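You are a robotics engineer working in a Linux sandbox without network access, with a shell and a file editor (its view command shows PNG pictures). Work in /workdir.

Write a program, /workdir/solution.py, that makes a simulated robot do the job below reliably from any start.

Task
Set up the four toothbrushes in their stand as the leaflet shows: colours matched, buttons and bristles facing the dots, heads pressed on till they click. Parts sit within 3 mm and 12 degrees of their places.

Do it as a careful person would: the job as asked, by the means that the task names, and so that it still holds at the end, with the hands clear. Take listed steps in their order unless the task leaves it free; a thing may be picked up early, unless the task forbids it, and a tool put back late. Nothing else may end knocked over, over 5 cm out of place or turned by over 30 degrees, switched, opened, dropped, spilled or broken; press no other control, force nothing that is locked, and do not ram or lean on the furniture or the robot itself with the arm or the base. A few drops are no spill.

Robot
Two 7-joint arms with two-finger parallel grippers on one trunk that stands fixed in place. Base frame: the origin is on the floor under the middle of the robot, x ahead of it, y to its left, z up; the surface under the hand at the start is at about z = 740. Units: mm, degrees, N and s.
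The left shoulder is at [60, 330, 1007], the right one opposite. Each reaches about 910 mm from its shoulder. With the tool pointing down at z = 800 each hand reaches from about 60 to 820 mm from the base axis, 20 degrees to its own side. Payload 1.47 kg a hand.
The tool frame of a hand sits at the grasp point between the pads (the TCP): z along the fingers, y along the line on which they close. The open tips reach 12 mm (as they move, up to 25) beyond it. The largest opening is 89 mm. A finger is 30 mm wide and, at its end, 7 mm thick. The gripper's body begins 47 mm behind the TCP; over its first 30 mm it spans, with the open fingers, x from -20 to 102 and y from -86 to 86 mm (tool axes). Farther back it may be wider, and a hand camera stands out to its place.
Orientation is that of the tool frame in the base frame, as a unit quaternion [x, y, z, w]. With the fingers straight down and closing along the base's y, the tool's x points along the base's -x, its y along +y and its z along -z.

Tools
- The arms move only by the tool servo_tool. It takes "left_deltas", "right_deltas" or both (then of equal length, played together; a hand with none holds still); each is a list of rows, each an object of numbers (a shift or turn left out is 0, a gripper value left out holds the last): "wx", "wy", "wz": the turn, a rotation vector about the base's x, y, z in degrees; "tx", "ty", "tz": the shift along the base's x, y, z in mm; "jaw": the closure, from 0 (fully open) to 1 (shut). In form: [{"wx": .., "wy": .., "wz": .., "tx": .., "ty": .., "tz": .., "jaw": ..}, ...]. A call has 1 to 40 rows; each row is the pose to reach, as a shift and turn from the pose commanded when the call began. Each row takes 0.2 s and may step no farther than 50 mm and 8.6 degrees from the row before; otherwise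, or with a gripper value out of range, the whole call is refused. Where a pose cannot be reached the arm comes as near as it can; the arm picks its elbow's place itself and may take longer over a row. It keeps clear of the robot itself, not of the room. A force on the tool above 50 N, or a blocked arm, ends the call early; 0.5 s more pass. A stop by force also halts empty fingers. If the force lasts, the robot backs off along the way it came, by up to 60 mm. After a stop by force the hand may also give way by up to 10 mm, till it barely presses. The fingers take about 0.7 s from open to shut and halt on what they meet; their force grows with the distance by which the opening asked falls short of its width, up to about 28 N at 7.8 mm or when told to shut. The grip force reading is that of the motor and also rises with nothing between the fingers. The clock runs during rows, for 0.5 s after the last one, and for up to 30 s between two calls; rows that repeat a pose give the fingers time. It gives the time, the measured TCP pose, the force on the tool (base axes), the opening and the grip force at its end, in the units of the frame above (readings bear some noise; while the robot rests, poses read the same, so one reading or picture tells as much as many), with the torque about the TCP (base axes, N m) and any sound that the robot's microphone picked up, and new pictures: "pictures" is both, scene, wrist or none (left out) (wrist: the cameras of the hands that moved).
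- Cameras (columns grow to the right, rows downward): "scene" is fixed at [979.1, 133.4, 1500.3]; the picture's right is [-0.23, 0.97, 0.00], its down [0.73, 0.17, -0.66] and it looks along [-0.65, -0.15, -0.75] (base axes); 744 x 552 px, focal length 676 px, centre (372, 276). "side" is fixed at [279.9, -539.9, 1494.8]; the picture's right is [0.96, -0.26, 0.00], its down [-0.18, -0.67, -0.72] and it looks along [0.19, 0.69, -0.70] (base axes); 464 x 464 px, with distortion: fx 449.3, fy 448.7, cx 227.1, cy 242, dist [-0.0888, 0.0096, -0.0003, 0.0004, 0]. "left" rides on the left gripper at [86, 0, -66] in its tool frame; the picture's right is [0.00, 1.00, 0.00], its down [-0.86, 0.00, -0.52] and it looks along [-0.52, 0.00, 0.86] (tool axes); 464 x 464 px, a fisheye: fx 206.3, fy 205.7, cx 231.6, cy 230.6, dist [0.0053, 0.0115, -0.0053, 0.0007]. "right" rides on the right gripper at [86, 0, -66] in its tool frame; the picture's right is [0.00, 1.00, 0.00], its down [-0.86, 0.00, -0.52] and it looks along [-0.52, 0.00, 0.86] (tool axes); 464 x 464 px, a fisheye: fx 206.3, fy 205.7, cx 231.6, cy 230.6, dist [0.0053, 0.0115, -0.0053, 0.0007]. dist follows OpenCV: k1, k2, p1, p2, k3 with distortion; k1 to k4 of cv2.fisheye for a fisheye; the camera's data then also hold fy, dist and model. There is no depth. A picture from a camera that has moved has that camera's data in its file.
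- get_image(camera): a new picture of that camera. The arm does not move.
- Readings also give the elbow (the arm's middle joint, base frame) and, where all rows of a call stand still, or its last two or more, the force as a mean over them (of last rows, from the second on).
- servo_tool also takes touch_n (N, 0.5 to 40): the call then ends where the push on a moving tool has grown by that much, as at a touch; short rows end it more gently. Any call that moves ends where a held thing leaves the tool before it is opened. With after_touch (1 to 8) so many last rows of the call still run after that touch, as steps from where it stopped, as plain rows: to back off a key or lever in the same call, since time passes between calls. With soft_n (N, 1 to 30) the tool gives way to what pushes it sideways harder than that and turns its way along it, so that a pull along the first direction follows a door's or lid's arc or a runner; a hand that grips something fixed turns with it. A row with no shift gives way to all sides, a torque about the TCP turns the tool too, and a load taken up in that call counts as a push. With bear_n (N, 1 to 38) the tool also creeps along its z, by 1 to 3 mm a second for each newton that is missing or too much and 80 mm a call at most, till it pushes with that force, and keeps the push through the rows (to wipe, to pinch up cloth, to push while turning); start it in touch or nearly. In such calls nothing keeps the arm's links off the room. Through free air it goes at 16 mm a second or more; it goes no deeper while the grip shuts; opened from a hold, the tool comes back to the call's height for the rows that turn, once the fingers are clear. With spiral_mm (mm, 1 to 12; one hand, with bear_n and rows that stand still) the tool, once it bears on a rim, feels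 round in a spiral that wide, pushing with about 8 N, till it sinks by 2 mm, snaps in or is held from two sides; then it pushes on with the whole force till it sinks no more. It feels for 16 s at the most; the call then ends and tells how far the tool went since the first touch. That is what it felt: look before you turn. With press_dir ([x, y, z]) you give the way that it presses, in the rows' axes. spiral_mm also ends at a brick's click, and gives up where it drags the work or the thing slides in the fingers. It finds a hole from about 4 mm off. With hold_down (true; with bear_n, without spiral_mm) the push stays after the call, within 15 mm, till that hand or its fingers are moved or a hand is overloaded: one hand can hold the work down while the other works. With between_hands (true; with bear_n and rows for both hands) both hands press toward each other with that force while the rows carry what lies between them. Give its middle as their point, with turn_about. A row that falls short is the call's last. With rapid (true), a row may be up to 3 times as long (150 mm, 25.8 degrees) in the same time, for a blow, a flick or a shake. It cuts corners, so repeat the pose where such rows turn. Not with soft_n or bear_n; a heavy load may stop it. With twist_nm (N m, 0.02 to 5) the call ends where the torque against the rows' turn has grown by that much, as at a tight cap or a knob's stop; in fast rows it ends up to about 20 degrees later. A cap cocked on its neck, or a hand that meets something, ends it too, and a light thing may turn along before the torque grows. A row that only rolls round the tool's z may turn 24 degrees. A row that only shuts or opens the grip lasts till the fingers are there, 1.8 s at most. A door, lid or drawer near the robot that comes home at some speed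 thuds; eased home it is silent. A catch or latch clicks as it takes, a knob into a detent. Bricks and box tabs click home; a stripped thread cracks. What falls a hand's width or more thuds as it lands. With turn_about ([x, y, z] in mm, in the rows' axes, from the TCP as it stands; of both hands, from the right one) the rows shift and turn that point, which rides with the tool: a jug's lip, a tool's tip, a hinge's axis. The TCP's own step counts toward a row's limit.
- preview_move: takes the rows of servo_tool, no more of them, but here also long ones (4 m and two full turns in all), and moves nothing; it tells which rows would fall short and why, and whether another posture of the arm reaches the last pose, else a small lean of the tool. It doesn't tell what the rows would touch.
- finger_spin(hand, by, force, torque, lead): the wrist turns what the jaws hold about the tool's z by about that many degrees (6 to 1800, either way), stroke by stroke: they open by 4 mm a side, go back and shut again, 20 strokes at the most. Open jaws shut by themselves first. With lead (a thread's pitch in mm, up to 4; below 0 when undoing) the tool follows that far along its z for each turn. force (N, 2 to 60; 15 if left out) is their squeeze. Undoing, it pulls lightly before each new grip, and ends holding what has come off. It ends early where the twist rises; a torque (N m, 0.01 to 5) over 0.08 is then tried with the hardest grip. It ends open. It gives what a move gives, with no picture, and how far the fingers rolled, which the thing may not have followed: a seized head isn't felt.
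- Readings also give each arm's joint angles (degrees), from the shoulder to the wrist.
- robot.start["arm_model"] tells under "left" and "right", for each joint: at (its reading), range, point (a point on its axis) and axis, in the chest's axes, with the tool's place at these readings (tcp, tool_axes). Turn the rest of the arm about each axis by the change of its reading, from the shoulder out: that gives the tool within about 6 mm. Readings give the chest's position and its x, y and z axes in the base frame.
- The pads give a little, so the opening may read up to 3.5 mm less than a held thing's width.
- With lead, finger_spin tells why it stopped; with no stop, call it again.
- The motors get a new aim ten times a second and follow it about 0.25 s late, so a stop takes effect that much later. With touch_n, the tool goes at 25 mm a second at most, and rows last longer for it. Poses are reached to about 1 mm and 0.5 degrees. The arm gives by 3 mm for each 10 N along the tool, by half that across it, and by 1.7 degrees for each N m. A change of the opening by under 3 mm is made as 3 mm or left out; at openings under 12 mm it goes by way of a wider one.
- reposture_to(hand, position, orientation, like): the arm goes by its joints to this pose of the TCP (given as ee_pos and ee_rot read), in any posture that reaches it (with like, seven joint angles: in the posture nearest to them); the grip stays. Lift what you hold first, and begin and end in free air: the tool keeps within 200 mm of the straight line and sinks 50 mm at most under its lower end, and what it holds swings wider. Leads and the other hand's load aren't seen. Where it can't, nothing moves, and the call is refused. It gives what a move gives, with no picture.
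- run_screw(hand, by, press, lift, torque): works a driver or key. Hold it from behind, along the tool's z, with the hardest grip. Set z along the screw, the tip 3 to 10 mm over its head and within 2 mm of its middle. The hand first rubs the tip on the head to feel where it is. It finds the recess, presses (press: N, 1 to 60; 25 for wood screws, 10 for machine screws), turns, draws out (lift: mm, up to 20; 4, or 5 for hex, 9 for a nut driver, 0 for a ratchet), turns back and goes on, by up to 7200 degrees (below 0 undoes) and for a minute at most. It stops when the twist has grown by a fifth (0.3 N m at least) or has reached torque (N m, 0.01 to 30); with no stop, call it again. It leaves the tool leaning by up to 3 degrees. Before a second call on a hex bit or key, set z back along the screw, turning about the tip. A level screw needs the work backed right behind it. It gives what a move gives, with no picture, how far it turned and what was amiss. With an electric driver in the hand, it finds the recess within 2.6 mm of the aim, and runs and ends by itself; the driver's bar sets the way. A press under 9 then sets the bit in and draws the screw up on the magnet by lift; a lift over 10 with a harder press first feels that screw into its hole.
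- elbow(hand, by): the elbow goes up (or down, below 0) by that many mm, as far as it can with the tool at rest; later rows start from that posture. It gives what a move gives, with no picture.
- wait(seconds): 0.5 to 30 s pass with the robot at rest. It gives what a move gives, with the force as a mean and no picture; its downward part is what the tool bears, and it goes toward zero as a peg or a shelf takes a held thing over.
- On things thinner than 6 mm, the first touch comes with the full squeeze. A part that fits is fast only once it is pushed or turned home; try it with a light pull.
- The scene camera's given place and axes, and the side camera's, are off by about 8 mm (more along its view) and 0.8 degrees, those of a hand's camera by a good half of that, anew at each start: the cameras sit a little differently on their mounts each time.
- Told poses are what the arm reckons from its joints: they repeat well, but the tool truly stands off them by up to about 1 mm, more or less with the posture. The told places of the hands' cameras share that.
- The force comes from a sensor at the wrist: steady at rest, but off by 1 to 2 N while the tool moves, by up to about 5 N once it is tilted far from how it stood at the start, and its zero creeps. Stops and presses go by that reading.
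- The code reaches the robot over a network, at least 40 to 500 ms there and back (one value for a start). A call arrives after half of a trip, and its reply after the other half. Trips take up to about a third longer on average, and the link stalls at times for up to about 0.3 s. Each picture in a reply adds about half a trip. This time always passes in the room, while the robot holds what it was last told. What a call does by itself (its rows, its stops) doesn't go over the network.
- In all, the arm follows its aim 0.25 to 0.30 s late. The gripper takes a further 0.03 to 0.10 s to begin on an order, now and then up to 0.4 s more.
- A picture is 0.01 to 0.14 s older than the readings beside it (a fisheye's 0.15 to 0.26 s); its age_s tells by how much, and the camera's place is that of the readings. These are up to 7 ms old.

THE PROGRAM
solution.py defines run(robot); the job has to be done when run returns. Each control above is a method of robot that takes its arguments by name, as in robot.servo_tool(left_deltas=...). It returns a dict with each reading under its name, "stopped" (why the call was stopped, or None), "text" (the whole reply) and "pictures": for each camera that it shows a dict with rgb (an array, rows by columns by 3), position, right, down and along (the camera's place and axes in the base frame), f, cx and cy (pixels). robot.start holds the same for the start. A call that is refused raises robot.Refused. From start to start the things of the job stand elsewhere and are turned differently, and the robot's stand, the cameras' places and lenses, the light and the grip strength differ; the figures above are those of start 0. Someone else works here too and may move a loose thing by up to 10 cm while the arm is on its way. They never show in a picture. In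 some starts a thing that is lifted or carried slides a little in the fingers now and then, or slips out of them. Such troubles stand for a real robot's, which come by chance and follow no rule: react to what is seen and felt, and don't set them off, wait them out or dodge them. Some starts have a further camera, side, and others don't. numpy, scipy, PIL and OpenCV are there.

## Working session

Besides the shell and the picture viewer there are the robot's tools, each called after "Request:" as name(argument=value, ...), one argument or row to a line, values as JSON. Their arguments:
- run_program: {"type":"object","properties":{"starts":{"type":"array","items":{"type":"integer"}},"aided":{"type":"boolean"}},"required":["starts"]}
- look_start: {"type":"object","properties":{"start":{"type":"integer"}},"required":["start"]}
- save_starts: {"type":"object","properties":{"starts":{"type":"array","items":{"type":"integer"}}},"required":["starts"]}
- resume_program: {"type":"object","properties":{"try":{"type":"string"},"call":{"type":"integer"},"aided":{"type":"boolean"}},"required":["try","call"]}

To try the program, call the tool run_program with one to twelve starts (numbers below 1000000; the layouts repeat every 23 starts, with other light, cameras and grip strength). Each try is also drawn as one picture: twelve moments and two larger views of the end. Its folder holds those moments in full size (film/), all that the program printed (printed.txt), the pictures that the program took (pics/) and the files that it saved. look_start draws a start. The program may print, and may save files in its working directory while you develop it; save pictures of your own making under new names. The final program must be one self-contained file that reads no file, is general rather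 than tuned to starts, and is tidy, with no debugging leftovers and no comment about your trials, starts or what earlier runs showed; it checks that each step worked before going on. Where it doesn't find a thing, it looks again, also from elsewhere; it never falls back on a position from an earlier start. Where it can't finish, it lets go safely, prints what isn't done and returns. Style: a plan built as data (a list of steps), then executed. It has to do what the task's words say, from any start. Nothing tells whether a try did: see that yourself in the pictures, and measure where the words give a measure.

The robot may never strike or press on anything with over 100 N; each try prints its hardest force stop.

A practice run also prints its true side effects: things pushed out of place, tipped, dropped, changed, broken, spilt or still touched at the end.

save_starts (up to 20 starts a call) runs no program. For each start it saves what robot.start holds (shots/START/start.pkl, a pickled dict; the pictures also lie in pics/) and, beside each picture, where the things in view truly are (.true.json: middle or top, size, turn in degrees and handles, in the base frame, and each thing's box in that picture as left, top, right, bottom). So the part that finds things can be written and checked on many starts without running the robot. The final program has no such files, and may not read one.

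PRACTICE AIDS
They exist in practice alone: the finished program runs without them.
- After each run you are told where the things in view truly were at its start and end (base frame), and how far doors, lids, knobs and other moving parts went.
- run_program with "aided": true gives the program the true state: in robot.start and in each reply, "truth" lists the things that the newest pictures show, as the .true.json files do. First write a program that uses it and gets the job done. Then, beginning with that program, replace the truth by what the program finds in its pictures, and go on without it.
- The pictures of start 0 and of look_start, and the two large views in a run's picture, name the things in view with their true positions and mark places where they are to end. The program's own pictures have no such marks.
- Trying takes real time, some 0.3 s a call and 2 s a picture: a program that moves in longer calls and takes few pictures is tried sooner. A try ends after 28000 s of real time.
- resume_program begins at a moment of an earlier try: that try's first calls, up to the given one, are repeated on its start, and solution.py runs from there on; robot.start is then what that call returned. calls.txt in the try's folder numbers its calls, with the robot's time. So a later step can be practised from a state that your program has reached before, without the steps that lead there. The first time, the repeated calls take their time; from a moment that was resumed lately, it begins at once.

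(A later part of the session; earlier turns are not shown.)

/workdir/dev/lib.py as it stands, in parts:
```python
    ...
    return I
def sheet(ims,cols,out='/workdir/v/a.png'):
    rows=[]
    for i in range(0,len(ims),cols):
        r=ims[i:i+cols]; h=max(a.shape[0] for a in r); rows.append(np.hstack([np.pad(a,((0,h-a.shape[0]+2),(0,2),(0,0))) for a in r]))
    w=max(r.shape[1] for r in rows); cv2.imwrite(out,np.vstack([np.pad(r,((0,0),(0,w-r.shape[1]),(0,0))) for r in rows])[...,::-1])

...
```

View /workdir/runs/029_start98/film.png

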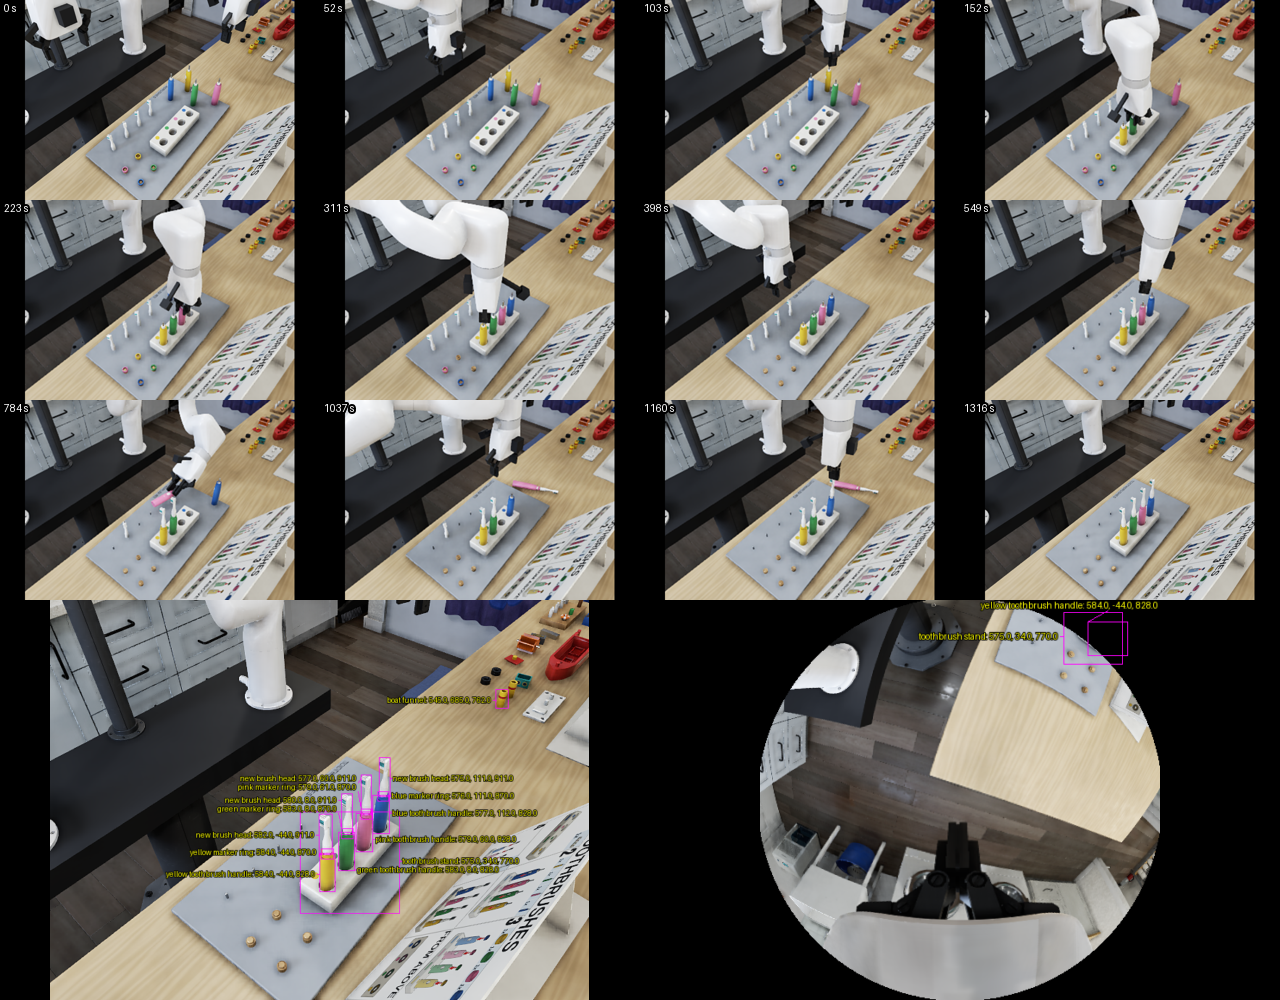

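```bash
cd /workdir; cat dev/pic.py; ls runs/029_start98/pics | wc -l; ls runs/029_start98/pics | head -100 | tr '\n' ' '
```

```text
# pic.py run cols scale call...  : montage of raw pictures by call number
exec(open('/workdir/dev/lib.py').read())
R=Run(sys.argv[1]); cols=int(sys.argv[2]); sc=float(sys.argv[3]); ims=[]
for c in map(int,sys.argv[4:]):
    o=R.L[c-1][1]
    for s,p in o['pictures'].items(): ims.append(label(cv2.resize(p['rgb'],None,fx=sc,fy=sc,interpolation=cv2.INTER_CUBIC if sc>1 else cv2.INTER_AREA),f'{c}{s[0]}'))
sheet(ims,cols)
370
000_left.json 000_left.png 000_right.json 000_right.png 000_scene.json 000_scene.png 000_side.json 000_side.png 003_left.json 003_left.png 010_left.json 010_left.png 011_left.json 011_left.png 013_left.json 013_left.png 014_left.json 014_left.png 016_left.json 016_left.png 021_right.json 021_right.png 023_right.json 023_right.png 024_right.json 024_right.png 026_right.json 026_right.png 027_right.json 027_right.png 031_left.json 031_left.png 032_left.json 032_left.png 035_left.json 035_left.png 039_left.json 039_left.png 040_left.json 040_left.png 047_left.json 047_left.png 048_left.json 048_left.png 049_left.json 049_left.png 052_left.json 052_left.png 057_left.json 057_left.png 058_left.json 058_left.png 064_left.json 064_left.png 066_right.json 066_right.png 069_left.json 069_left.png 072_left.json 072_left.png 079_left.json 079_left.png 082_right.json 082_right.png 085_left.json 085_left.png 087_left.json 087_left.png 092_left.json 092_left.png 093_left.json 093_left.png 099_left.json 099_left.png 100_left.json 100_left.png 101_left.json 101_left.png 104_left.json 104_left.png 107_left.json 107_left.png 108_left.json 108_left.png 114_left.json 114_left.png 118_right.json 118_right.png 120_right.json 120_right.png 125_right.json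 125_right.png 126_right.json 126_right.png 135_right.json 135_right.png 137_right.json 137_right.png 139_right.json 139_right.png 
```

```bash
cd /workdir && awk '$2>=480 && $2<=1320' runs/029_start98/calls.txt | awk '{printf "%s:%s:%s  ", $1,$2,($4=="servo_tool"?"s":$4)}'; echo; ls runs/029_start98/pics/*.png | sed 's/.*\///' | awk -F_ '$1>=190' | tr '\n' ' '; cat dev/mont.py
```

```text
194:481.3:s  195:482.7:s  196:483.5:s  197:485.1:s  198:486.1:s  199:487.3:s  200:488.5:s  201:489.7:s  202:490.9:s  203:492.1:s  204:493.3:s  205:495.1:s  206:499.8:s  207:503.4:s  208:505.8:s  209:509.1:s  210:510.6:s  211:511.8:s  212:512.8:s  213:514.2:s  214:515.2:s  215:516.4:s  216:517.6:s  217:518.9:s  218:520.1:s  219:521.3:s  220:522.5:s  221:523.7:s  222:524.9:s  223:526.1:s  224:531.9:s  225:535.9:s  226:536.8:s  227:540.8:s  228:541.8:s  229:543.6:s  230:544.7:s  231:549.5:s  232:551.1:s  233:552.4:s  234:553.3:s  235:555.0:s  236:556.0:s  237:557.2:s  238:558.4:s  239:559.3:s  240:560.5:s  241:562.4:s  242:564.8:s  243:569.8:s  244:573.6:s  245:579.1:s  246:583.4:s  247:585.4:s  248:590.3:s  249:594.1:s  250:599.6:s  251:604.3:s  252:606.1:s  253:607.9:s  254:610.2:s  255:612.2:s  256:616.5:s  257:632.1:s  258:639.0:s  259:667.0:s  260:667.9:s  261:671.1:s  262:672.1:s  263:673.5:s  264:674.8:s  265:677.6:s  266:680.8:s  267:682.0:s  268:683.8:s  269:694.2:s  270:695.5:s  271:698.7:s  272:700.9:s  273:702.1:s  274:706.8:s  275:712.5:s  276:715.6:s  277:716.8:s  278:718.6:s  279:723.1:s  280:725.1:s  281:729.0:s  282:743.7:s  283:748.4:s  284:750.4:s  285:775.6:s  286:777.0:s  287:780.2:s  288:782.6:s  289:783.8:s  290:789.8:s  291:792.9:s  292:794.1:s  293:795.9:s  294:799.8:s  295:805.1:s  296:808.7:s  297:810.3:s  298:813.2:s  299:815.2:s  300:819.1:s  301:839.3:s  302:844.0:s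  303:847.2:s  304:874.3:s  305:878.8:s  306:880.1:s  307:883.3:s  308:885.3:s  309:886.5:s  310:891.2:s  311:895.9:s  312:898.7:s  313:899.9:s  314:901.8:s  315:906.4:s  316:911.3:s  317:913.3:s  318:917.2:s  319:932.7:s  320:938.3:s  321:965.5:s  322:970.3:s  323:971.7:s  324:974.9:s  325:977.3:s  326:978.5:s  327:984.6:s  328:987.5:s  329:988.7:s  330:990.5:s  331:997.2:s  332:1004.1:s  333:1005.1:s  334:1008.4:s  335:1010.2:s  336:1011.4:s  337:1013.8:s  338:1015.5:s  339:1016.9:s  340:1017.7:s  341:1020.8:s  342:1022.0:s  343:1023.8:s  344:1028.0:s  345:1032.2:s  346:1034.6:s  347:1036.8:s  348:1040.6:s  349:1050.5:s  350:1052.6:s  351:1056.4:s  352:1066.3:s  353:1068.4:s  354:1072.2:s  355:1081.3:s  356:1084.3:s  357:1086.3:s  358:1090.4:s  359:1100.9:s  360:1103.0:s  361:1106.8:s  362:1117.0:s  363:1120.7:s  364:1121.6:s  365:1125.6:s  366:1127.4:s  367:1128.4:s  368:1132.1:s  369:1133.8:s  370:1135.2:s  371:1136.0:s  372:1137.6:s  373:1138.6:s  374:1139.8:s  375:1141.0:s  376:1142.0:s  377:1143.2:s  378:1145.0:s  379:1147.7:s  380:1150.1:s  381:1153.3:s  382:1155.1:s  383:1156.3:s  384:1157.3:s  385:1158.6:s  386:1159.6:s  387:1160.8:s  388:1162.0:s  389:1163.2:s  390:1164.4:s  391:1165.4:s  392:1166.5:s  393:1169.7:s  394:1172.2:s  395:1174.2:s  396:1178.1:s  397:1192.9:s  398:1198.6:s  399:1221.1:s  400:1222.3:s  401:1225.6:s  402:1227.7:s  403:1228.9:s  404:1233.5:s  405:1236.3:s  406:1239.3:s  407:1240.5:s  408:1242.4:s  409:1250.1:s  410:1253.5:s  411:1258.4:s  412:1259.4:s  413:1262.6:s  414:1263.7:s  415:1265.3:s  416:1266.5:s  417:1271.4:s  418:1273.1:s  419:1274.6:s  420:1275.4:s  421:1278.5:s  422:1279.7:s  423:1281.5:s  424:1285.1:s  425:1287.8:s  426:1289.6:s  427:1292.4:s  428:1295.2:s  429:1296.8:s  430:1298.0:s  431:1299.0:s  432:1300.6:s  433:1301.6:s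  434:1302.8:s  435:1304.0:s  436:1305.2:s  437:1306.4:s  438:1307.6:s  439:1308.8:s  440:1310.1:s  441:1311.3:s  442:1312.3:s  443:1315.9:s  
192_right.png 193_right.png 203_right.png 204_right.png 205_right.png 206_right.png 220_left.png 222_left.png 225_left.png 228_left.png 229_left.png 241_left.png 243_left.png 244_left.png 245_left.png 261_left.png 262_left.png 264_left.png 268_left.png 270_left.png 279_left.png 280_left.png 282_left.png 283_left.png 285_left.png 286_left.png 288_left.png 289_left.png 290_left.png 291_left.png 292_left.png 293_left.png 295_left.png 296_left.png 297_left.png 298_left.png 299_left.png 302_left.png 309_left.png 310_left.png 312_left.png 320_left.png 321_left.png 322_left.png 323_left.png 324_left.png 327_left.png 328_left.png 330_left.png 337_left.png 338_left.png 340_right.png 342_right.png 343_right.png 344_right.png 345_right.png 348_right.png 350_left.png 352_left.png 360_left.png 362_left.png 363_left.png 364_left.png 365_left.png 367_left.png 369_left.png 371_left.png 378_left.png 379_left.png 380_left.png 382_left.png 385_left.png 386_left.png 391_left.png 393_right.png 394_right.png 395_right.png 397_right.png 398_right.png 399_right.png 400_right.png 401_right.png 402_right.png 403_right.png 405_left.png 406_left.png 407_left.png 408_left.png 410_left.png 411_left.png 412_left.png 413_left.png 415_left.png 418_left.png 419_left.png 428_left.png 429_left.png 430_left.png 431_left.png 444_left.png 445_left.png 446_left.png 447_left.png 448_left.png 449_left.png 450_left.png 453_left.png 460_left.png 461_left.png 463_right.png 465_right.png 469_right.png 470_right.png 475_right.png 476_right.png 477_right.png 479_right.png 480_right.png 481_right.png import sys
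from PIL import Image
# usage: mont.py out cols scale [crop l,t,r,b] files...
out,cols,scale=sys.argv[1],int(sys.argv[2]),float(sys.argv[3]); fs=sys.argv[4:]
crop=None
if ',' in fs[0]: crop=tuple(map(int,fs[0].split(','))); fs=fs[1:]
ims=[Image.open(f).convert('RGB') for f in fs]
if crop: ims=[i.crop(crop) for i in ims]
ims=[i.resize((int(i.width*scale),int(i.height*scale)),Image.BICUBIC) for i in ims]
w=max(i.width for i in ims);h=max(i.height for i in ims)
W=Image.new('RGB',(cols*w,-(-len(ims)//cols)*h))
for k,i in enumerate(ims): W.paste(i,((k%cols)*w,(k//cols)*h))
W.save(out)
```

```bash
cd /workdir && cat src/i_job.py
```

```text
# --------------------------------------------------------------------------------------- the job

Step = namedtuple('Step', 'action kind slot')
ATTEMPTS = (7, 12, 16)                      # allowed for a step by the end of each round
TAPS, CLICK_FORCE, ASKEW, LONGEST_TWIST = 14, 45, 6, 62
OVERVIEWS = [(600, 0), (650, -100), (560, 120), (700, 0)]
# how far toward the arm's own side of the stand to look, the wrist's roll, where the tool frame
# has that point, and the gap of the fingers
SURVEY = [(0, 30, (-190, 0, 190), 89), (0, 60, (-20, -50, 165), 89), (0, 170, (50, -30, 160), 15),
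          (0, 100, (20, 40, 170), 45), (170, 25, (-130, 0, 170), 89)]
SEARCH = [(40, (-60, 0, 200)), (40, (-40, 110, 200)), (130, (0, -60, 200))]


def make_plan(scene):
    """Handles, rings, heads; each from the far end of the row, so the hands work toward the robot."""
    slots = np.argsort(-apply(scene.stand, HOLES)[:, 0]).tolist()
    stages = [(Handle, ['put']), (Ring, ['put']), (Head, ['put', 'face', 'click'])]
    return [Step(action, kind, slot) for kind, actions in stages for slot in slots for action in actions]


class Job:
    """Carries out the plan's steps with both arms, one at a time."""

    def __init__(self, robot):
        self.robot, self.arms = robot, [Arm(robot, side) for side in ('left', 'right')]
        self.arm, self.scene = self.arms[0], None
        self.stand_lost = True
        self.grasp = self.origin = None     # how the part in the hand was taken, and from where

    # ---- looking round

    def room(self, wary=False):
        """The known things; to be wary of unknown ones, with a floor at the height of a handle."""
        room = self.scene.room() if self.scene else Room(np.zeros((0, 4)), pose(), BOARD, 800)
        if wary or self.stand_lost:
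            room.floor += SHAFT_TOP
        return room

    def use(self, arm):
        """Work with one arm; the other waits at its side."""
        for other in self.arms:
            if (other is not arm or other.twisted) and differ(other.aim, other.home, 5, 5):
                other.travel(other.home, self.room(wary=True))
            if other.twisted:
                other.untwist()
        self.arm = arm or self.arm
        return arm

    def look_at(self, point, roll, offset, gap=None):
        """A view of a point from well above, by the present hand."""
        arm, room = self.arm, self.room(wary=True)
        return arm.travel(arm.vantage(np.array(point, float), roll, offset, room), room, gap, look=True)

    def look_from(self, point, lookout):
        """A view of a point from about that far off it, by the hand that gets it best."""
        room = self.room()
        options = {arm: arm.viewpoint(point, lookout, room) for arm in self.arms}
        arm = min(options, key=lambda arm: options[arm][1] + .7 * (arm is not self.arm))
        if np.isinf(options[arm][1]):
            raise OutOfSight('neither camera gets there')
        return self.use(arm).travel(options[arm][0], room, LOOKING_GAP, look=True)

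    def first_sight(self):
        """The stand's rough pose and its colours."""
        height = BOARD + STAND_SIZE[2]
        for arm, place in itertools.product(self.arms, OVERVIEWS):
            self.use(arm)
            found = search_stand([self.look_at((*place, height), 40, (0, 0, 270), FULL_GAP)], ZONE, height)
            if found:
                return found
        raise Mishap('the stand is not to be seen')

    def survey(self):
        """Find the stand, calibrate both cameras on it and find the parts."""
        stand, colours = self.first_sight()
        views = []
        for arm in self.arms:
            self.use(arm)
            for _ in range(3):
                own = [self.look_at(stand[:3, 3] + Y * aside * arm.sign, *vantage) for aside, *vantage in SURVEY]
                fitted = calibrate(arm.eye, own, stand, colours, ZONE)
                found = fitted is not None and search_stand(own, ZONE, fitted[2, 3])
                if found:
                    break
                stand, colours = search_stand(own[-2:], ZONE, stand[2, 3]) or (stand, colours)
            else:
                raise Mishap(f'the {arm.side} camera cannot be calibrated')
            stand, colours = found
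            views += own
        self.scene, self.stand_lost = Scene(stand, colours), False
        self.scene.measure_stand(own[1:4])
        self.scene.find_supplied(views)

    def look_at_front(self, part, ahead=115, above=95):
        return self.look_from(apply(part.pose, part.front), ahead * part.pose[:3, 0] + above * Z)

    def read_front(self, part):
        """Look at an upright part from its front, to know how it is turned. Tells whether that shows."""
        return any(self.scene.measure_front(part, self.look_at_front(part)) for _ in range(3))

    def confirm(self, part):
        """Look whether a part is in its slot; if not, it counts as lost."""
        scene, side = self.scene, 130 * self.scene.stand[:3, 0] + 65 * Z
        if isinstance(part, Head):
            there = self.read_front(part)
        elif isinstance(part, Ring):
            there = scene.ring_shows(part, self.look_from(apply(part.pose, part.key), side))
        else:
            there = scene.measure_handle(part.slot, [self.look_from(apply(part.pose, BUTTON), side)])
        if not there:
            part.lose()
        return there

    def search(self, part, slot):
        """Look for a part where it was last, then all over the board, with either hand."""
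        scene, middle = self.scene, self.scene.supplied.mean(0)
        last_seen = scene.stand[:3, 3] if part.last_seen is None else part.last_seen
        seat = pose(Z * np.mean(part.stops)) @ scene.seat(part, slot)
        if norm(last_seen[:2] - seat[:2, 3]) < 15:
            part.pose, part.slot, part.done = seat, slot, {'put'}
            if self.confirm(part):
                return
        part.strayed = True
        zone = (ZONE[0][0], scene.far + 40), ZONE[1]
        for point in [last_seen] + [middle + shift for shift in (0 * X, -170 * Y, 170 * Y, -150 * X)]:
            part.lose()
            point = np.r_[point[:2], scene.board]
            self.use(min(self.arms, key=lambda arm: norm(point - arm.shoulder) - 90 * (arm is self.arm)))
            views = [self.look_at(point, *vantage, FULL_GAP) for vantage in SEARCH]
            if scene.find_stray(part, views, zone, .75) and self.examine(part, views):
                break
        else:
            part.lose()
        part.sought = True

    def examine(self, part, views):
        """Find a part again from close by, from both its sides."""
        middle = apply(part.pose, Z * part.middle)
        across = Y if stands(part.pose) else unit(np.cross(Z, part.pose[:3, 2]))
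        for side in (across, -across):
            with contextlib.suppress(OutOfSight):
                part.views.append(self.look_from(middle, 65 * side + 115 * Z))
        return self.scene.find_stray(part, views + part.views, middle[:2, None] + (-60, 60), 1)

    def find_stand(self):
        """Find the stand again, with whatever is in the hand, from where no handle hides the dots."""
        self.stand_lost, views = True, []
        for roll in (40, 130, 220, 300):
            views.append(self.look_at(apply(self.scene.stand, 110 * X), roll, (86, 0, 240)))
            if self.scene.find_stand(views):
                self.stand_lost = False
                return
        raise Mishap('the stand is not to be seen')

    def doubt_slot(self, slot):
        """After a surprise at a slot, find the stand again and forget what no longer shows there."""
        if self.arm.load:
            self.put_aside()
        self.find_stand()
        any(self.confirm(part) for part in reversed(self.scene.in_slot(slot)))

    # ---- taking a part

    def ways_to_take(self, part):
        """Each arm's stances at a part; for one in the hand, only the present grasp."""
        if part is self.arm.load:
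            cost = np.full((len(SPINS), len(holds(type(part))[1])), np.inf)
            cost[self.grasp.spin, self.grasp.hold] = 0
            return {self.arm: cost}
        room = self.scene.room_round(part)
        return {arm: stances(part, part.pose, arm, room, part.gap) + (arm is not self.arm) for arm in self.arms}

    def choose(self, part, slot=None):
        """The grasp that brings a part to its slot, or else to a place from where it can get there.

        A handle or a ring is first stood up. A head can't be, and goes straight on from where it lies.
        """
        scene, taking = self.scene, self.ways_to_take(part)
        direct, onward = NO_GRASP, dict.fromkeys(self.arms, np.inf if slot is not None else 0)
        if slot is not None:
            seat, room = scene.seat(part, slot), scene.room(part, *scene.in_slot(slot))
            giving = {arm: stances(part, seat, arm, room, part.release) for arm in self.arms}
            direct = best_grasp(part, seat, taking, giving, part.turning)
            if isinstance(part, Head):
                onward = {arm: cost.min(0) for arm, cost in giving.items()}
            elif part.pose is not None and lean_of(part.pose) > 5:
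                direct = direct._replace(cost=direct.cost + 1000)
            if direct.cost < 120:
                return direct
        relay = relay_grasp(part, taking, scene.room(part), scene.rests(part), scene.beds(part), onward)
        return min(direct, relay, key=lambda grasp: grasp.cost)

    def pick_part(self, step):
        """The loose part for a step, if one is needed; of the heads, one that is easy to bring or in the way."""
        loose = [part for part in self.scene.parts if isinstance(part, step.kind) and part.slot is None
                 and (step.kind is Head or part.colour == self.scene.colours[step.slot])]
        for part in loose:
            if not part.sure and not (part.sought and any(other.sure for other in loose)):
                self.search(part, step.slot)
            if part.slot is not None:
                return None
        seen = [part for part in loose if part.sure]
        if not seen:
            raise Mishap(f'the {loose[0]} is not to be seen')
        strays = [part.last_seen for part in self.scene.parts
                  if part.strayed and part.slot is None and part.last_seen is not None and part not in loose]

        def cost(part):
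            aside = min((norm(part.pose[:3, 3] - stray) for stray in strays), default=0)
            return self.choose(part, step.slot).cost + 100 * len(part.failed) + aside / 4
        return min(seen, key=cost) if seen[1:] else seen[0]

    def close_on(self, part, grasp):
        """Come down on a part, measuring it on the way, and shut the fingers on it."""
        def check(condition, trouble):
            if not condition:
                part.failed.append(part.pose @ grasp.tool)
                part.doubt()
                raise Mishap(f'the {part} {trouble}')

        scene, arm = self.scene, self.use(grasp.arm)
        over = pose(Z * part.rise) @ part.pose @ grasp.tool
        views = part.views + [arm.travel(over, self.room(), part.gap, look=True)]
        check(scene.measure(part, views, rough=part.slot is None and not part.views), 'is not where it was')
        goal = part.pose @ grasp.tool
        arm.move(pose(Z * (part.rise - 8)) @ goal)
        if arm.move(goal, stride=5, touch=6, rest=2, look=True):
            check((arm.tool - goal)[2, 3] < 3, 'cannot be got at')
            arm.move(pose(Z * .7) @ arm.tool, rest=2, look=True)
            grasp = grasp._replace(tool=inv(part.pose) @ pose(Z * (arm.tool - goal)[2, 3]) @ goal)
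        check(scene.measure(part, views + [arm.view()]), 'is not between the fingers')
        miss = apply(inv(arm.tool), apply(part.pose, grasp.tool[:3, 3])) * (.5, 1, .5)
        if norm(miss) > .6:
            arm.shift(arm.tool[:3, :3] @ miss)
        with contextlib.suppress(Blocked):
            arm.follow([arm.aim], gap=0, rest=2)
        check(.72 * part.width < arm.gap < 1.15 * part.width, 'has not been caught')
        grip = inv(arm.tool) @ part.pose
        grip[1, 3] -= apply(grip, Z * apply(grasp.tool, Z * TIP)[2])[1]
        arm.load, arm.grip, arm.held_gap = part, grip, arm.gap
        self.grasp, self.origin = grasp._replace(tool=inv(grip)), part.pose
        scene.pegs[scene.peg_under(part), :2] = part.pose[:2, 3]
        part.lose()

    def in_the_way(self, part):
        """The few standing parts whose going would let a hand get at a fallen one."""
        def cost(gone):
            room = self.scene.room_round(part, *gone, *itertools.chain(*map(self.scene.riders, gone)))
            return min(stances(part, part.pose, arm, room, part.gap).min() for arm in self.arms)

        obstacles = sorted(self.scene.movable(part), key=lambda other: -norm((other.pose - part.pose)[:2, 3]))
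        bearable = cost(obstacles) + 10
        for other in obstacles:
            fewer = [obstacle for obstacle in obstacles if obstacle is not other]
            if cost(fewer) <= bearable:
                obstacles = fewer
        return obstacles

    def stand_aside(self, part):
        """Move a part to a free place, even out of the stand; the plan brings it back."""
        for ring in self.scene.riders(part):
            ring.lose()
            part.pieces = RINGED_HANDLE
        self.take(part, None)
        self.set_down(self.grasp.goal)

    def take(self, part, slot):
        """Take up a part to bring it toward a slot, or with none to a free place."""
        if part.keyed and part.slot is None and stands(part.pose) and not self.read_front(part):
            part.doubt()
            raise Mishap(f'the front of the {part} does not show')
        grasp = self.choose(part, slot)
        if np.isinf(grasp.cost) and slot is not None and (obstacles := self.in_the_way(part)):
            for obstacle in obstacles:
                self.stand_aside(obstacle)
            grasp = self.choose(part)
        if np.isinf(grasp.cost):
            part.doubt()
            raise Mishap(f'no grasp brings the {part} to its place')
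        self.close_on(part, grasp)
        self.arm.shift(Z * (part.lead + 10), stride=15)

    # ---- putting it in its place

    def measure_grip(self, view):
        """Find how the part lies in the hand now, starting from how it was taken.

        One that was taken as it lay may be tilted much more between the fingers.
        """
        arm, part = self.arm, self.arm.load
        pivot = turn(Z * SPINS[self.grasp.spin]) @ pose(Z * (part.edges[0] + 5))
        tilts, play = [0], part.play_in_hand
        if lean_of(self.origin) >= 5:
            tilts, play = range(-24, 25, 8), (1.5, .4, 2, 1, 5, 8)
        guesses = [view.tool @ inv(self.grasp.tool) @ pivot @ turn(Y * tilt) @ inv(pivot) for tilt in tilts]
        found = max((fit(part.pieces, part.feature, guess, [view], play, stages=(1.5, .7, .4, 0, 0, 0), pivot=pivot)
                     for guess in guesses), key=merit)
        arm.grip = inv(view.tool) @ found.pose
        view.held = [apply(found.pose, outline(part.pieces))]

    def line_up(self, part, slot):
        """Bring the held part over its seat, measuring both on the way. Gives the seat's pose."""
        arm, scene = self.arm, self.scene
        spin = turn(Z * wrap(yaw_of(self.grasp.goal) - yaw_of(scene.stand)))
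        views = []
        for height in (32, 10):
            over = pose(Z * (part.lead + height)) @ scene.seat(part, slot) @ spin @ inv(arm.grip)
            if views:
                arm.move(over, stride=12, rest=2, look=True)
            else:
                arm.travel(over, self.room(), look=True)
            views.append(arm.view())
            self.measure_grip(views[-1])
            if not (scene.measure_stand(views) if isinstance(part, Handle) else scene.measure_handle(slot, views)):
                before = scene.stand
                arm.shift(Z * 20)
                self.find_stand()
                if not differ(scene.stand, before, 4, 2):
                    self.doubt_slot(slot)
                raise Mishap(f'the seat of the {part} is not where it was')
        return scene.seat(part, slot) @ spin

    def feel_in(self, part, seat):
        """Lower the held part till it is past the rim; after a miss, try the likeliest place left.

        The camera judges worst along its sight, so the height of a miss tells which way the part is off.
        """
        arm = self.arm
        offsets = level_grid(((-4, 4.1), (-4, 4.1)), 0, .2)
        sight = unit((arm.tool @ arm.eye.mount - seat)[:3, 3] * (1, 1, 0))
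        untried, misses = 1, []
        for _ in range(TAPS):
            ahead = np.clip(.7 * (max(misses) - part.rim + .4), -2.5, 2.5) if misses else 0
            along, across = (offsets @ sight - ahead) / 1.1, offsets @ np.cross(Z, sight) / .7
            chance = untried * (1 + along ** 2 + across ** 2) ** -2.5
            best = offsets.reshape(-1, 3)[blur(chance, part.play / .4).argmax()]
            arm.home_in(pose(best) @ seat @ inv(arm.grip), (part.rim + 5, part.rim + 2.5, -3))
            landed = (arm.held - seat)[:3, 3]
            if landed[2] < part.rim - 3.5:
                if landed[2] > part.stops[0] + 2:
                    arm.press(part.push, landed[2] - (part.stops[0] or -3))
                if (arm.held - seat)[2, 3] < part.stops[0] + 4.5:
                    return True
            untried = untried * (.03 + ramp(norm(offsets - landed * (1, 1, 0), axis=-1) / part.play, .7, 1.3))
            misses.append(landed[2])
            arm.shift(Z * (part.rim + 6 - (arm.held - seat)[2, 3]))
        return False

    def let_go(self):
        """Open the fingers a little and draw them off upward."""
        arm, part = self.arm, self.arm.load
        part.sure, arm.load = lean_of(arm.held) < 25, None
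        part.pose = upright(arm.held[:3, 3], yaw_of(arm.held)) if part.sure else arm.held
        part.last_seen = apply(part.pose, Z * part.middle)
        arm.follow([arm.aim], gap=arm.held_gap + part.release - part.width, rest=1)
        arm.shift(Z * part.rise, stride=20, rest=2, look=True)
        return arm.view()

    def set_down(self, rest):
        """Lower the held part onto a place till it stands."""
        arm = self.arm
        if differ(arm.held, pose(Z * (arm.held - rest)[2, 3]) @ rest, 5, 10):
            arm.travel(pose(Z * 30) @ rest @ inv(arm.grip), self.room())
        with contextlib.suppress(Slip):
            arm.move(pose(Z * -45) @ rest @ inv(arm.grip), stride=3, touch=2)
        arm.grip = inv(arm.tool) @ rest
        self.let_go()

    def put_aside(self):
        """Set the held part down on a free place on the board, or else where it was."""
        grasp = NO_GRASP if self.stand_lost else self.choose(self.arm.load)
        self.set_down(grasp.goal if np.isfinite(grasp.cost) else self.origin)

    def put_below(self):
        """Set the held part down right under the hand."""
        self.set_down(pose(Z * (self.scene.board - self.arm.load.lowest(self.arm.held))) @ self.arm.held)

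    def give(self, slot):
        """Bring the held part to its slot, or to the place for which it was taken."""
        arm, part, scene = self.arm, self.arm.load, self.scene
        if not self.grasp.final:
            return self.set_down(self.grasp.goal)
        grasp = self.choose(part, slot)
        if not grasp.final:
            return self.put_aside()
        self.grasp = grasp._replace(tool=self.grasp.tool)
        seat = self.line_up(part, slot)
        arm.clicked = False
        if not self.feel_in(part, seat):
            arm.shift(Z * (part.lead - part.rim + 10))
            self.put_aside()
            raise Mishap(f'the {part} does not go on')
        view = self.let_go()
        part.slot, part.done = slot, {'put', 'click'} if arm.clicked else {'put'}
        if not isinstance(part, Head) and not scene.measure_handle(slot, [view]):
            self.doubt_slot(slot)

    # ---- the steps

    def put(self, step):
        """Bring a loose part to its slot."""
        if not self.arm.load and (part := self.pick_part(step)):
            self.take(part, step.slot)
        if self.arm.load:
            self.give(step.slot)

    def face(self, step):
        """See that a head's bristles face the dots; if not, twist it on its shaft.

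        The handle turns along until its hole stops it, so the twist goes that much too far and back.
        """
        scene = self.scene
        head = scene.in_slot(step.slot, Head)[0]
        if not self.read_front(head):
            return self.doubt_slot(step.slot)
        first, close_up = head.pose, self.look_at_front(head, 58, 54)
        scene.measure(head, [close_up])
        askew = wrap(yaw_of(first + 2 * head.pose) - yaw_of(scene.stand))
        if abs(askew) < ASKEW + 1.5 * head.twists or 'click' in head.done:
            return head.done.add('face')
        twist = -np.clip(askew, -LONGEST_TWIST, LONGEST_TWIST)
        spins = [0, twist + HOLE_PLAY * np.sign(twist), twist]
        room = scene.room(*scene.in_slot(step.slot))
        ends = [{arm: stances(head, head.pose @ turn(Z * spin), arm, room, head.gap) for arm in self.arms}
                for spin in spins[:2]]
        grasp = best_grasp(head, head.pose, *ends, np.inf)
        if np.isinf(grasp.cost):
            raise Mishap(f'no grasp turns the {head}')
        self.close_on(head, grasp)
        arm, far_off, floor = self.arm, abs(askew) > 25, scene.seat(head, step.slot)[2, 3]
        start = pose(Z * far_off * (floor + head.stops[1] + 2 - arm.held[2, 3])) @ arm.aim @ arm.grip
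        for spin in spins[not far_off:]:
            arm.move(start @ turn(Z * spin) @ inv(arm.grip), stride=8, rest=1)
        if far_off:
            arm.press(head.push, arm.held[2, 3] - floor - head.stops[0])
        self.let_go()
        head.slot, head.done, head.twists = step.slot, {'put'}, head.twists + (not far_off)

    def click(self, step):
        """Press a head home with the tips of the shut fingers."""
        scene = self.scene
        head = scene.in_slot(step.slot, Head)[0]
        tip, above, options = Z * tip_reach(0), apply(head.pose, Z * (HEAD_HEIGHT + 15)), []
        for arm in self.arms:
            tools, cost = arm.aimed_at(above, [tip], 3 * head.pose[:3, 0], range(0, 25, 3))
            cost += 40 * (1 + tools[:, 2, 2]) + 1.5 * (arm is not self.arm)
            options.append((cost.min(), arm, tools[cost.argmin()]))
        _, arm, over = min(options, key=lambda option: option[0])
        there = scene.measure(head, [self.use(arm).travel(over, self.room(), head.opening, look=True)])
        arm.follow([arm.aim], gap=0, rest=1)
        arm.clicked = False
        if there and arm.home_in(pose(apply(head.pose, Z * HEAD_HEIGHT), over[:3, :3]) @ pose(-tip), (8, 4, -6)):
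            arm.press(CLICK_FORCE, head.rim)
            head.pose[2, 3] = apply(arm.tool, tip)[2] - HEAD_HEIGHT
            if arm.clicked or (head.pose - scene.seat(head, step.slot))[2, 3] < 1.5:
                head.done.add('click')
        arm.shift(Z * 20, stride=10)
        if 'click' not in head.done:
            head.done.discard('face')
            raise Mishap(f'the {head} has not clicked')

    def is_done(self, step):
        return any(step.action in part.done for part in self.scene.in_slot(step.slot, step.kind))

    def recover(self, mishap):
        """After a mishap, free the hand of a part that has slipped and lift it clear."""
        arm, part = self.arm, self.arm.load
        if part and isinstance(mishap, Slip):
            part.last_seen = arm.held[:3, 3]
            if arm.tighten():
                arm.grip = inv(arm.tool) @ pose(-Z * (part.lead + 10)) @ arm.held
                if norm(part.last_seen[:2] - self.origin[:2, 3]) < 5:
                    self.set_down(self.origin)
                else:
                    self.put_aside()
        if not arm.load and 2.5 < arm.gap < 30:
            arm.follow([arm.aim], gap=36)
        if self.room().clearance(arm.tool[None], arm.gap)[0][0] < 25 or arm.tool[2, 3] < BOARD + 100:
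            arm.shift(Z * 60, stride=15)

    def attempt(self, action, *details):
        """Do something, and recover if it goes wrong or a picture can't be made sense of."""
        for _ in range(3):
            try:
                return action(*details)
            except (Mishap, self.robot.Refused, LookupError, ValueError, cv2.error) as mishap:
                print('trouble:', mishap)
                action, details = self.recover, [mishap]

    def next_step(self, plan, attempts, allowed):
        """The first open step; a slot waits once one of its steps has used up its attempts."""
        waiting = set()
        for step in plan:
            if step.slot not in waiting and not self.is_done(step):
                if attempts[step] < allowed:
                    return step
                waiting.add(step.slot)

    def perform(self, step):
        """Make one attempt at a step."""
        if self.stand_lost:
            self.find_stand()
        getattr(self, step.action)(step)

    def carry_out(self, plan):
        """Work through the plan, then come back to what had to wait."""
        attempts = dict.fromkeys(plan, 0)
        for allowed in ATTEMPTS:
            while step := self.next_step(plan, attempts, allowed):
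                attempts[step] += 1
                self.attempt(self.perform, step)
                if self.next_step(plan, attempts, allowed) != step:
                    for put_down in (self.put_aside, self.put_aside, self.put_below):
                        if self.arm.load:
                            self.attempt(put_down)
                    if self.arm.load:
                        return


def run(robot):
    job = Job(robot)
    for _ in range(3):
        if not job.scene:
            job.attempt(job.survey)
    plan = make_plan(job.scene) if job.scene else []
    job.carry_out(plan)
    job.attempt(job.use, None)              # both hands go clear
    if not plan:
        print('not done: anything, as the stand was not found')
    for step in plan:
        if not job.is_done(step):
            print('not done:', step.action, step.kind.__name__.lower(), job.scene.colours[step.slot])
```

```bash
cd /workdir && cat > dev/pm.py <<'EOF'
# pm.py run cols scale from to : montage of a try's saved pictures, labelled
import sys, glob, os, cv2, numpy as np
run, cols, sc, a, b = sys.argv[1], int(sys.argv[2]), float(sys.argv[3]), int(sys.argv[4]), int(sys.argv[5])
ims=[]
for f in sorted(glob.glob(f'/workdir/runs/{run}/pics/*.png')):
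    n=os.path.basename(f)
    if a<=int(n[:3])<=b:
        im=cv2.resize(cv2.imread(f),(int(464*sc),)*2,interpolation=cv2.INTER_AREA if sc<1 else cv2.INTER_CUBIC)
        cv2.putText(im,n[:5],(3,14),0,.5,(0,255,255),1); ims.append(im)
while len(ims)%cols: ims.append(ims[0]*0)
cv2.imwrite('/workdir/v/a.png',np.vstack([np.hstack(ims[i:i+cols]) for i in range(0,len(ims),cols)]))
EOF
python3 dev/pm.py 029_start98 5 0.66 241 299; ls runs/029_start98/film; cat runs/029_start98/pics/264_left.json | head -c 600
```

```text
00_0s.png
01_52s.png
02_103s.png
03_152s.png
04_223s.png
05_311s.png
06_398s.png
07_549s.png
08_784s.png
09_1037s.png
10_1160s.png
11_1316s.png
{"position": [409.4, -210.5, 866.9], "right": [-0.739, 0.6737, -0.0008], "down": [0.6187, 0.6789, 0.3955], "along": [0.2669, 0.2918, -0.9185], "f": 206.3, "cx": 231.6, "cy": 230.6, "fy": 205.7, "dist": [0.0053, 0.0115, -0.0053, 0.0007], "model": "fisheye", "age_s": 0.216}
```

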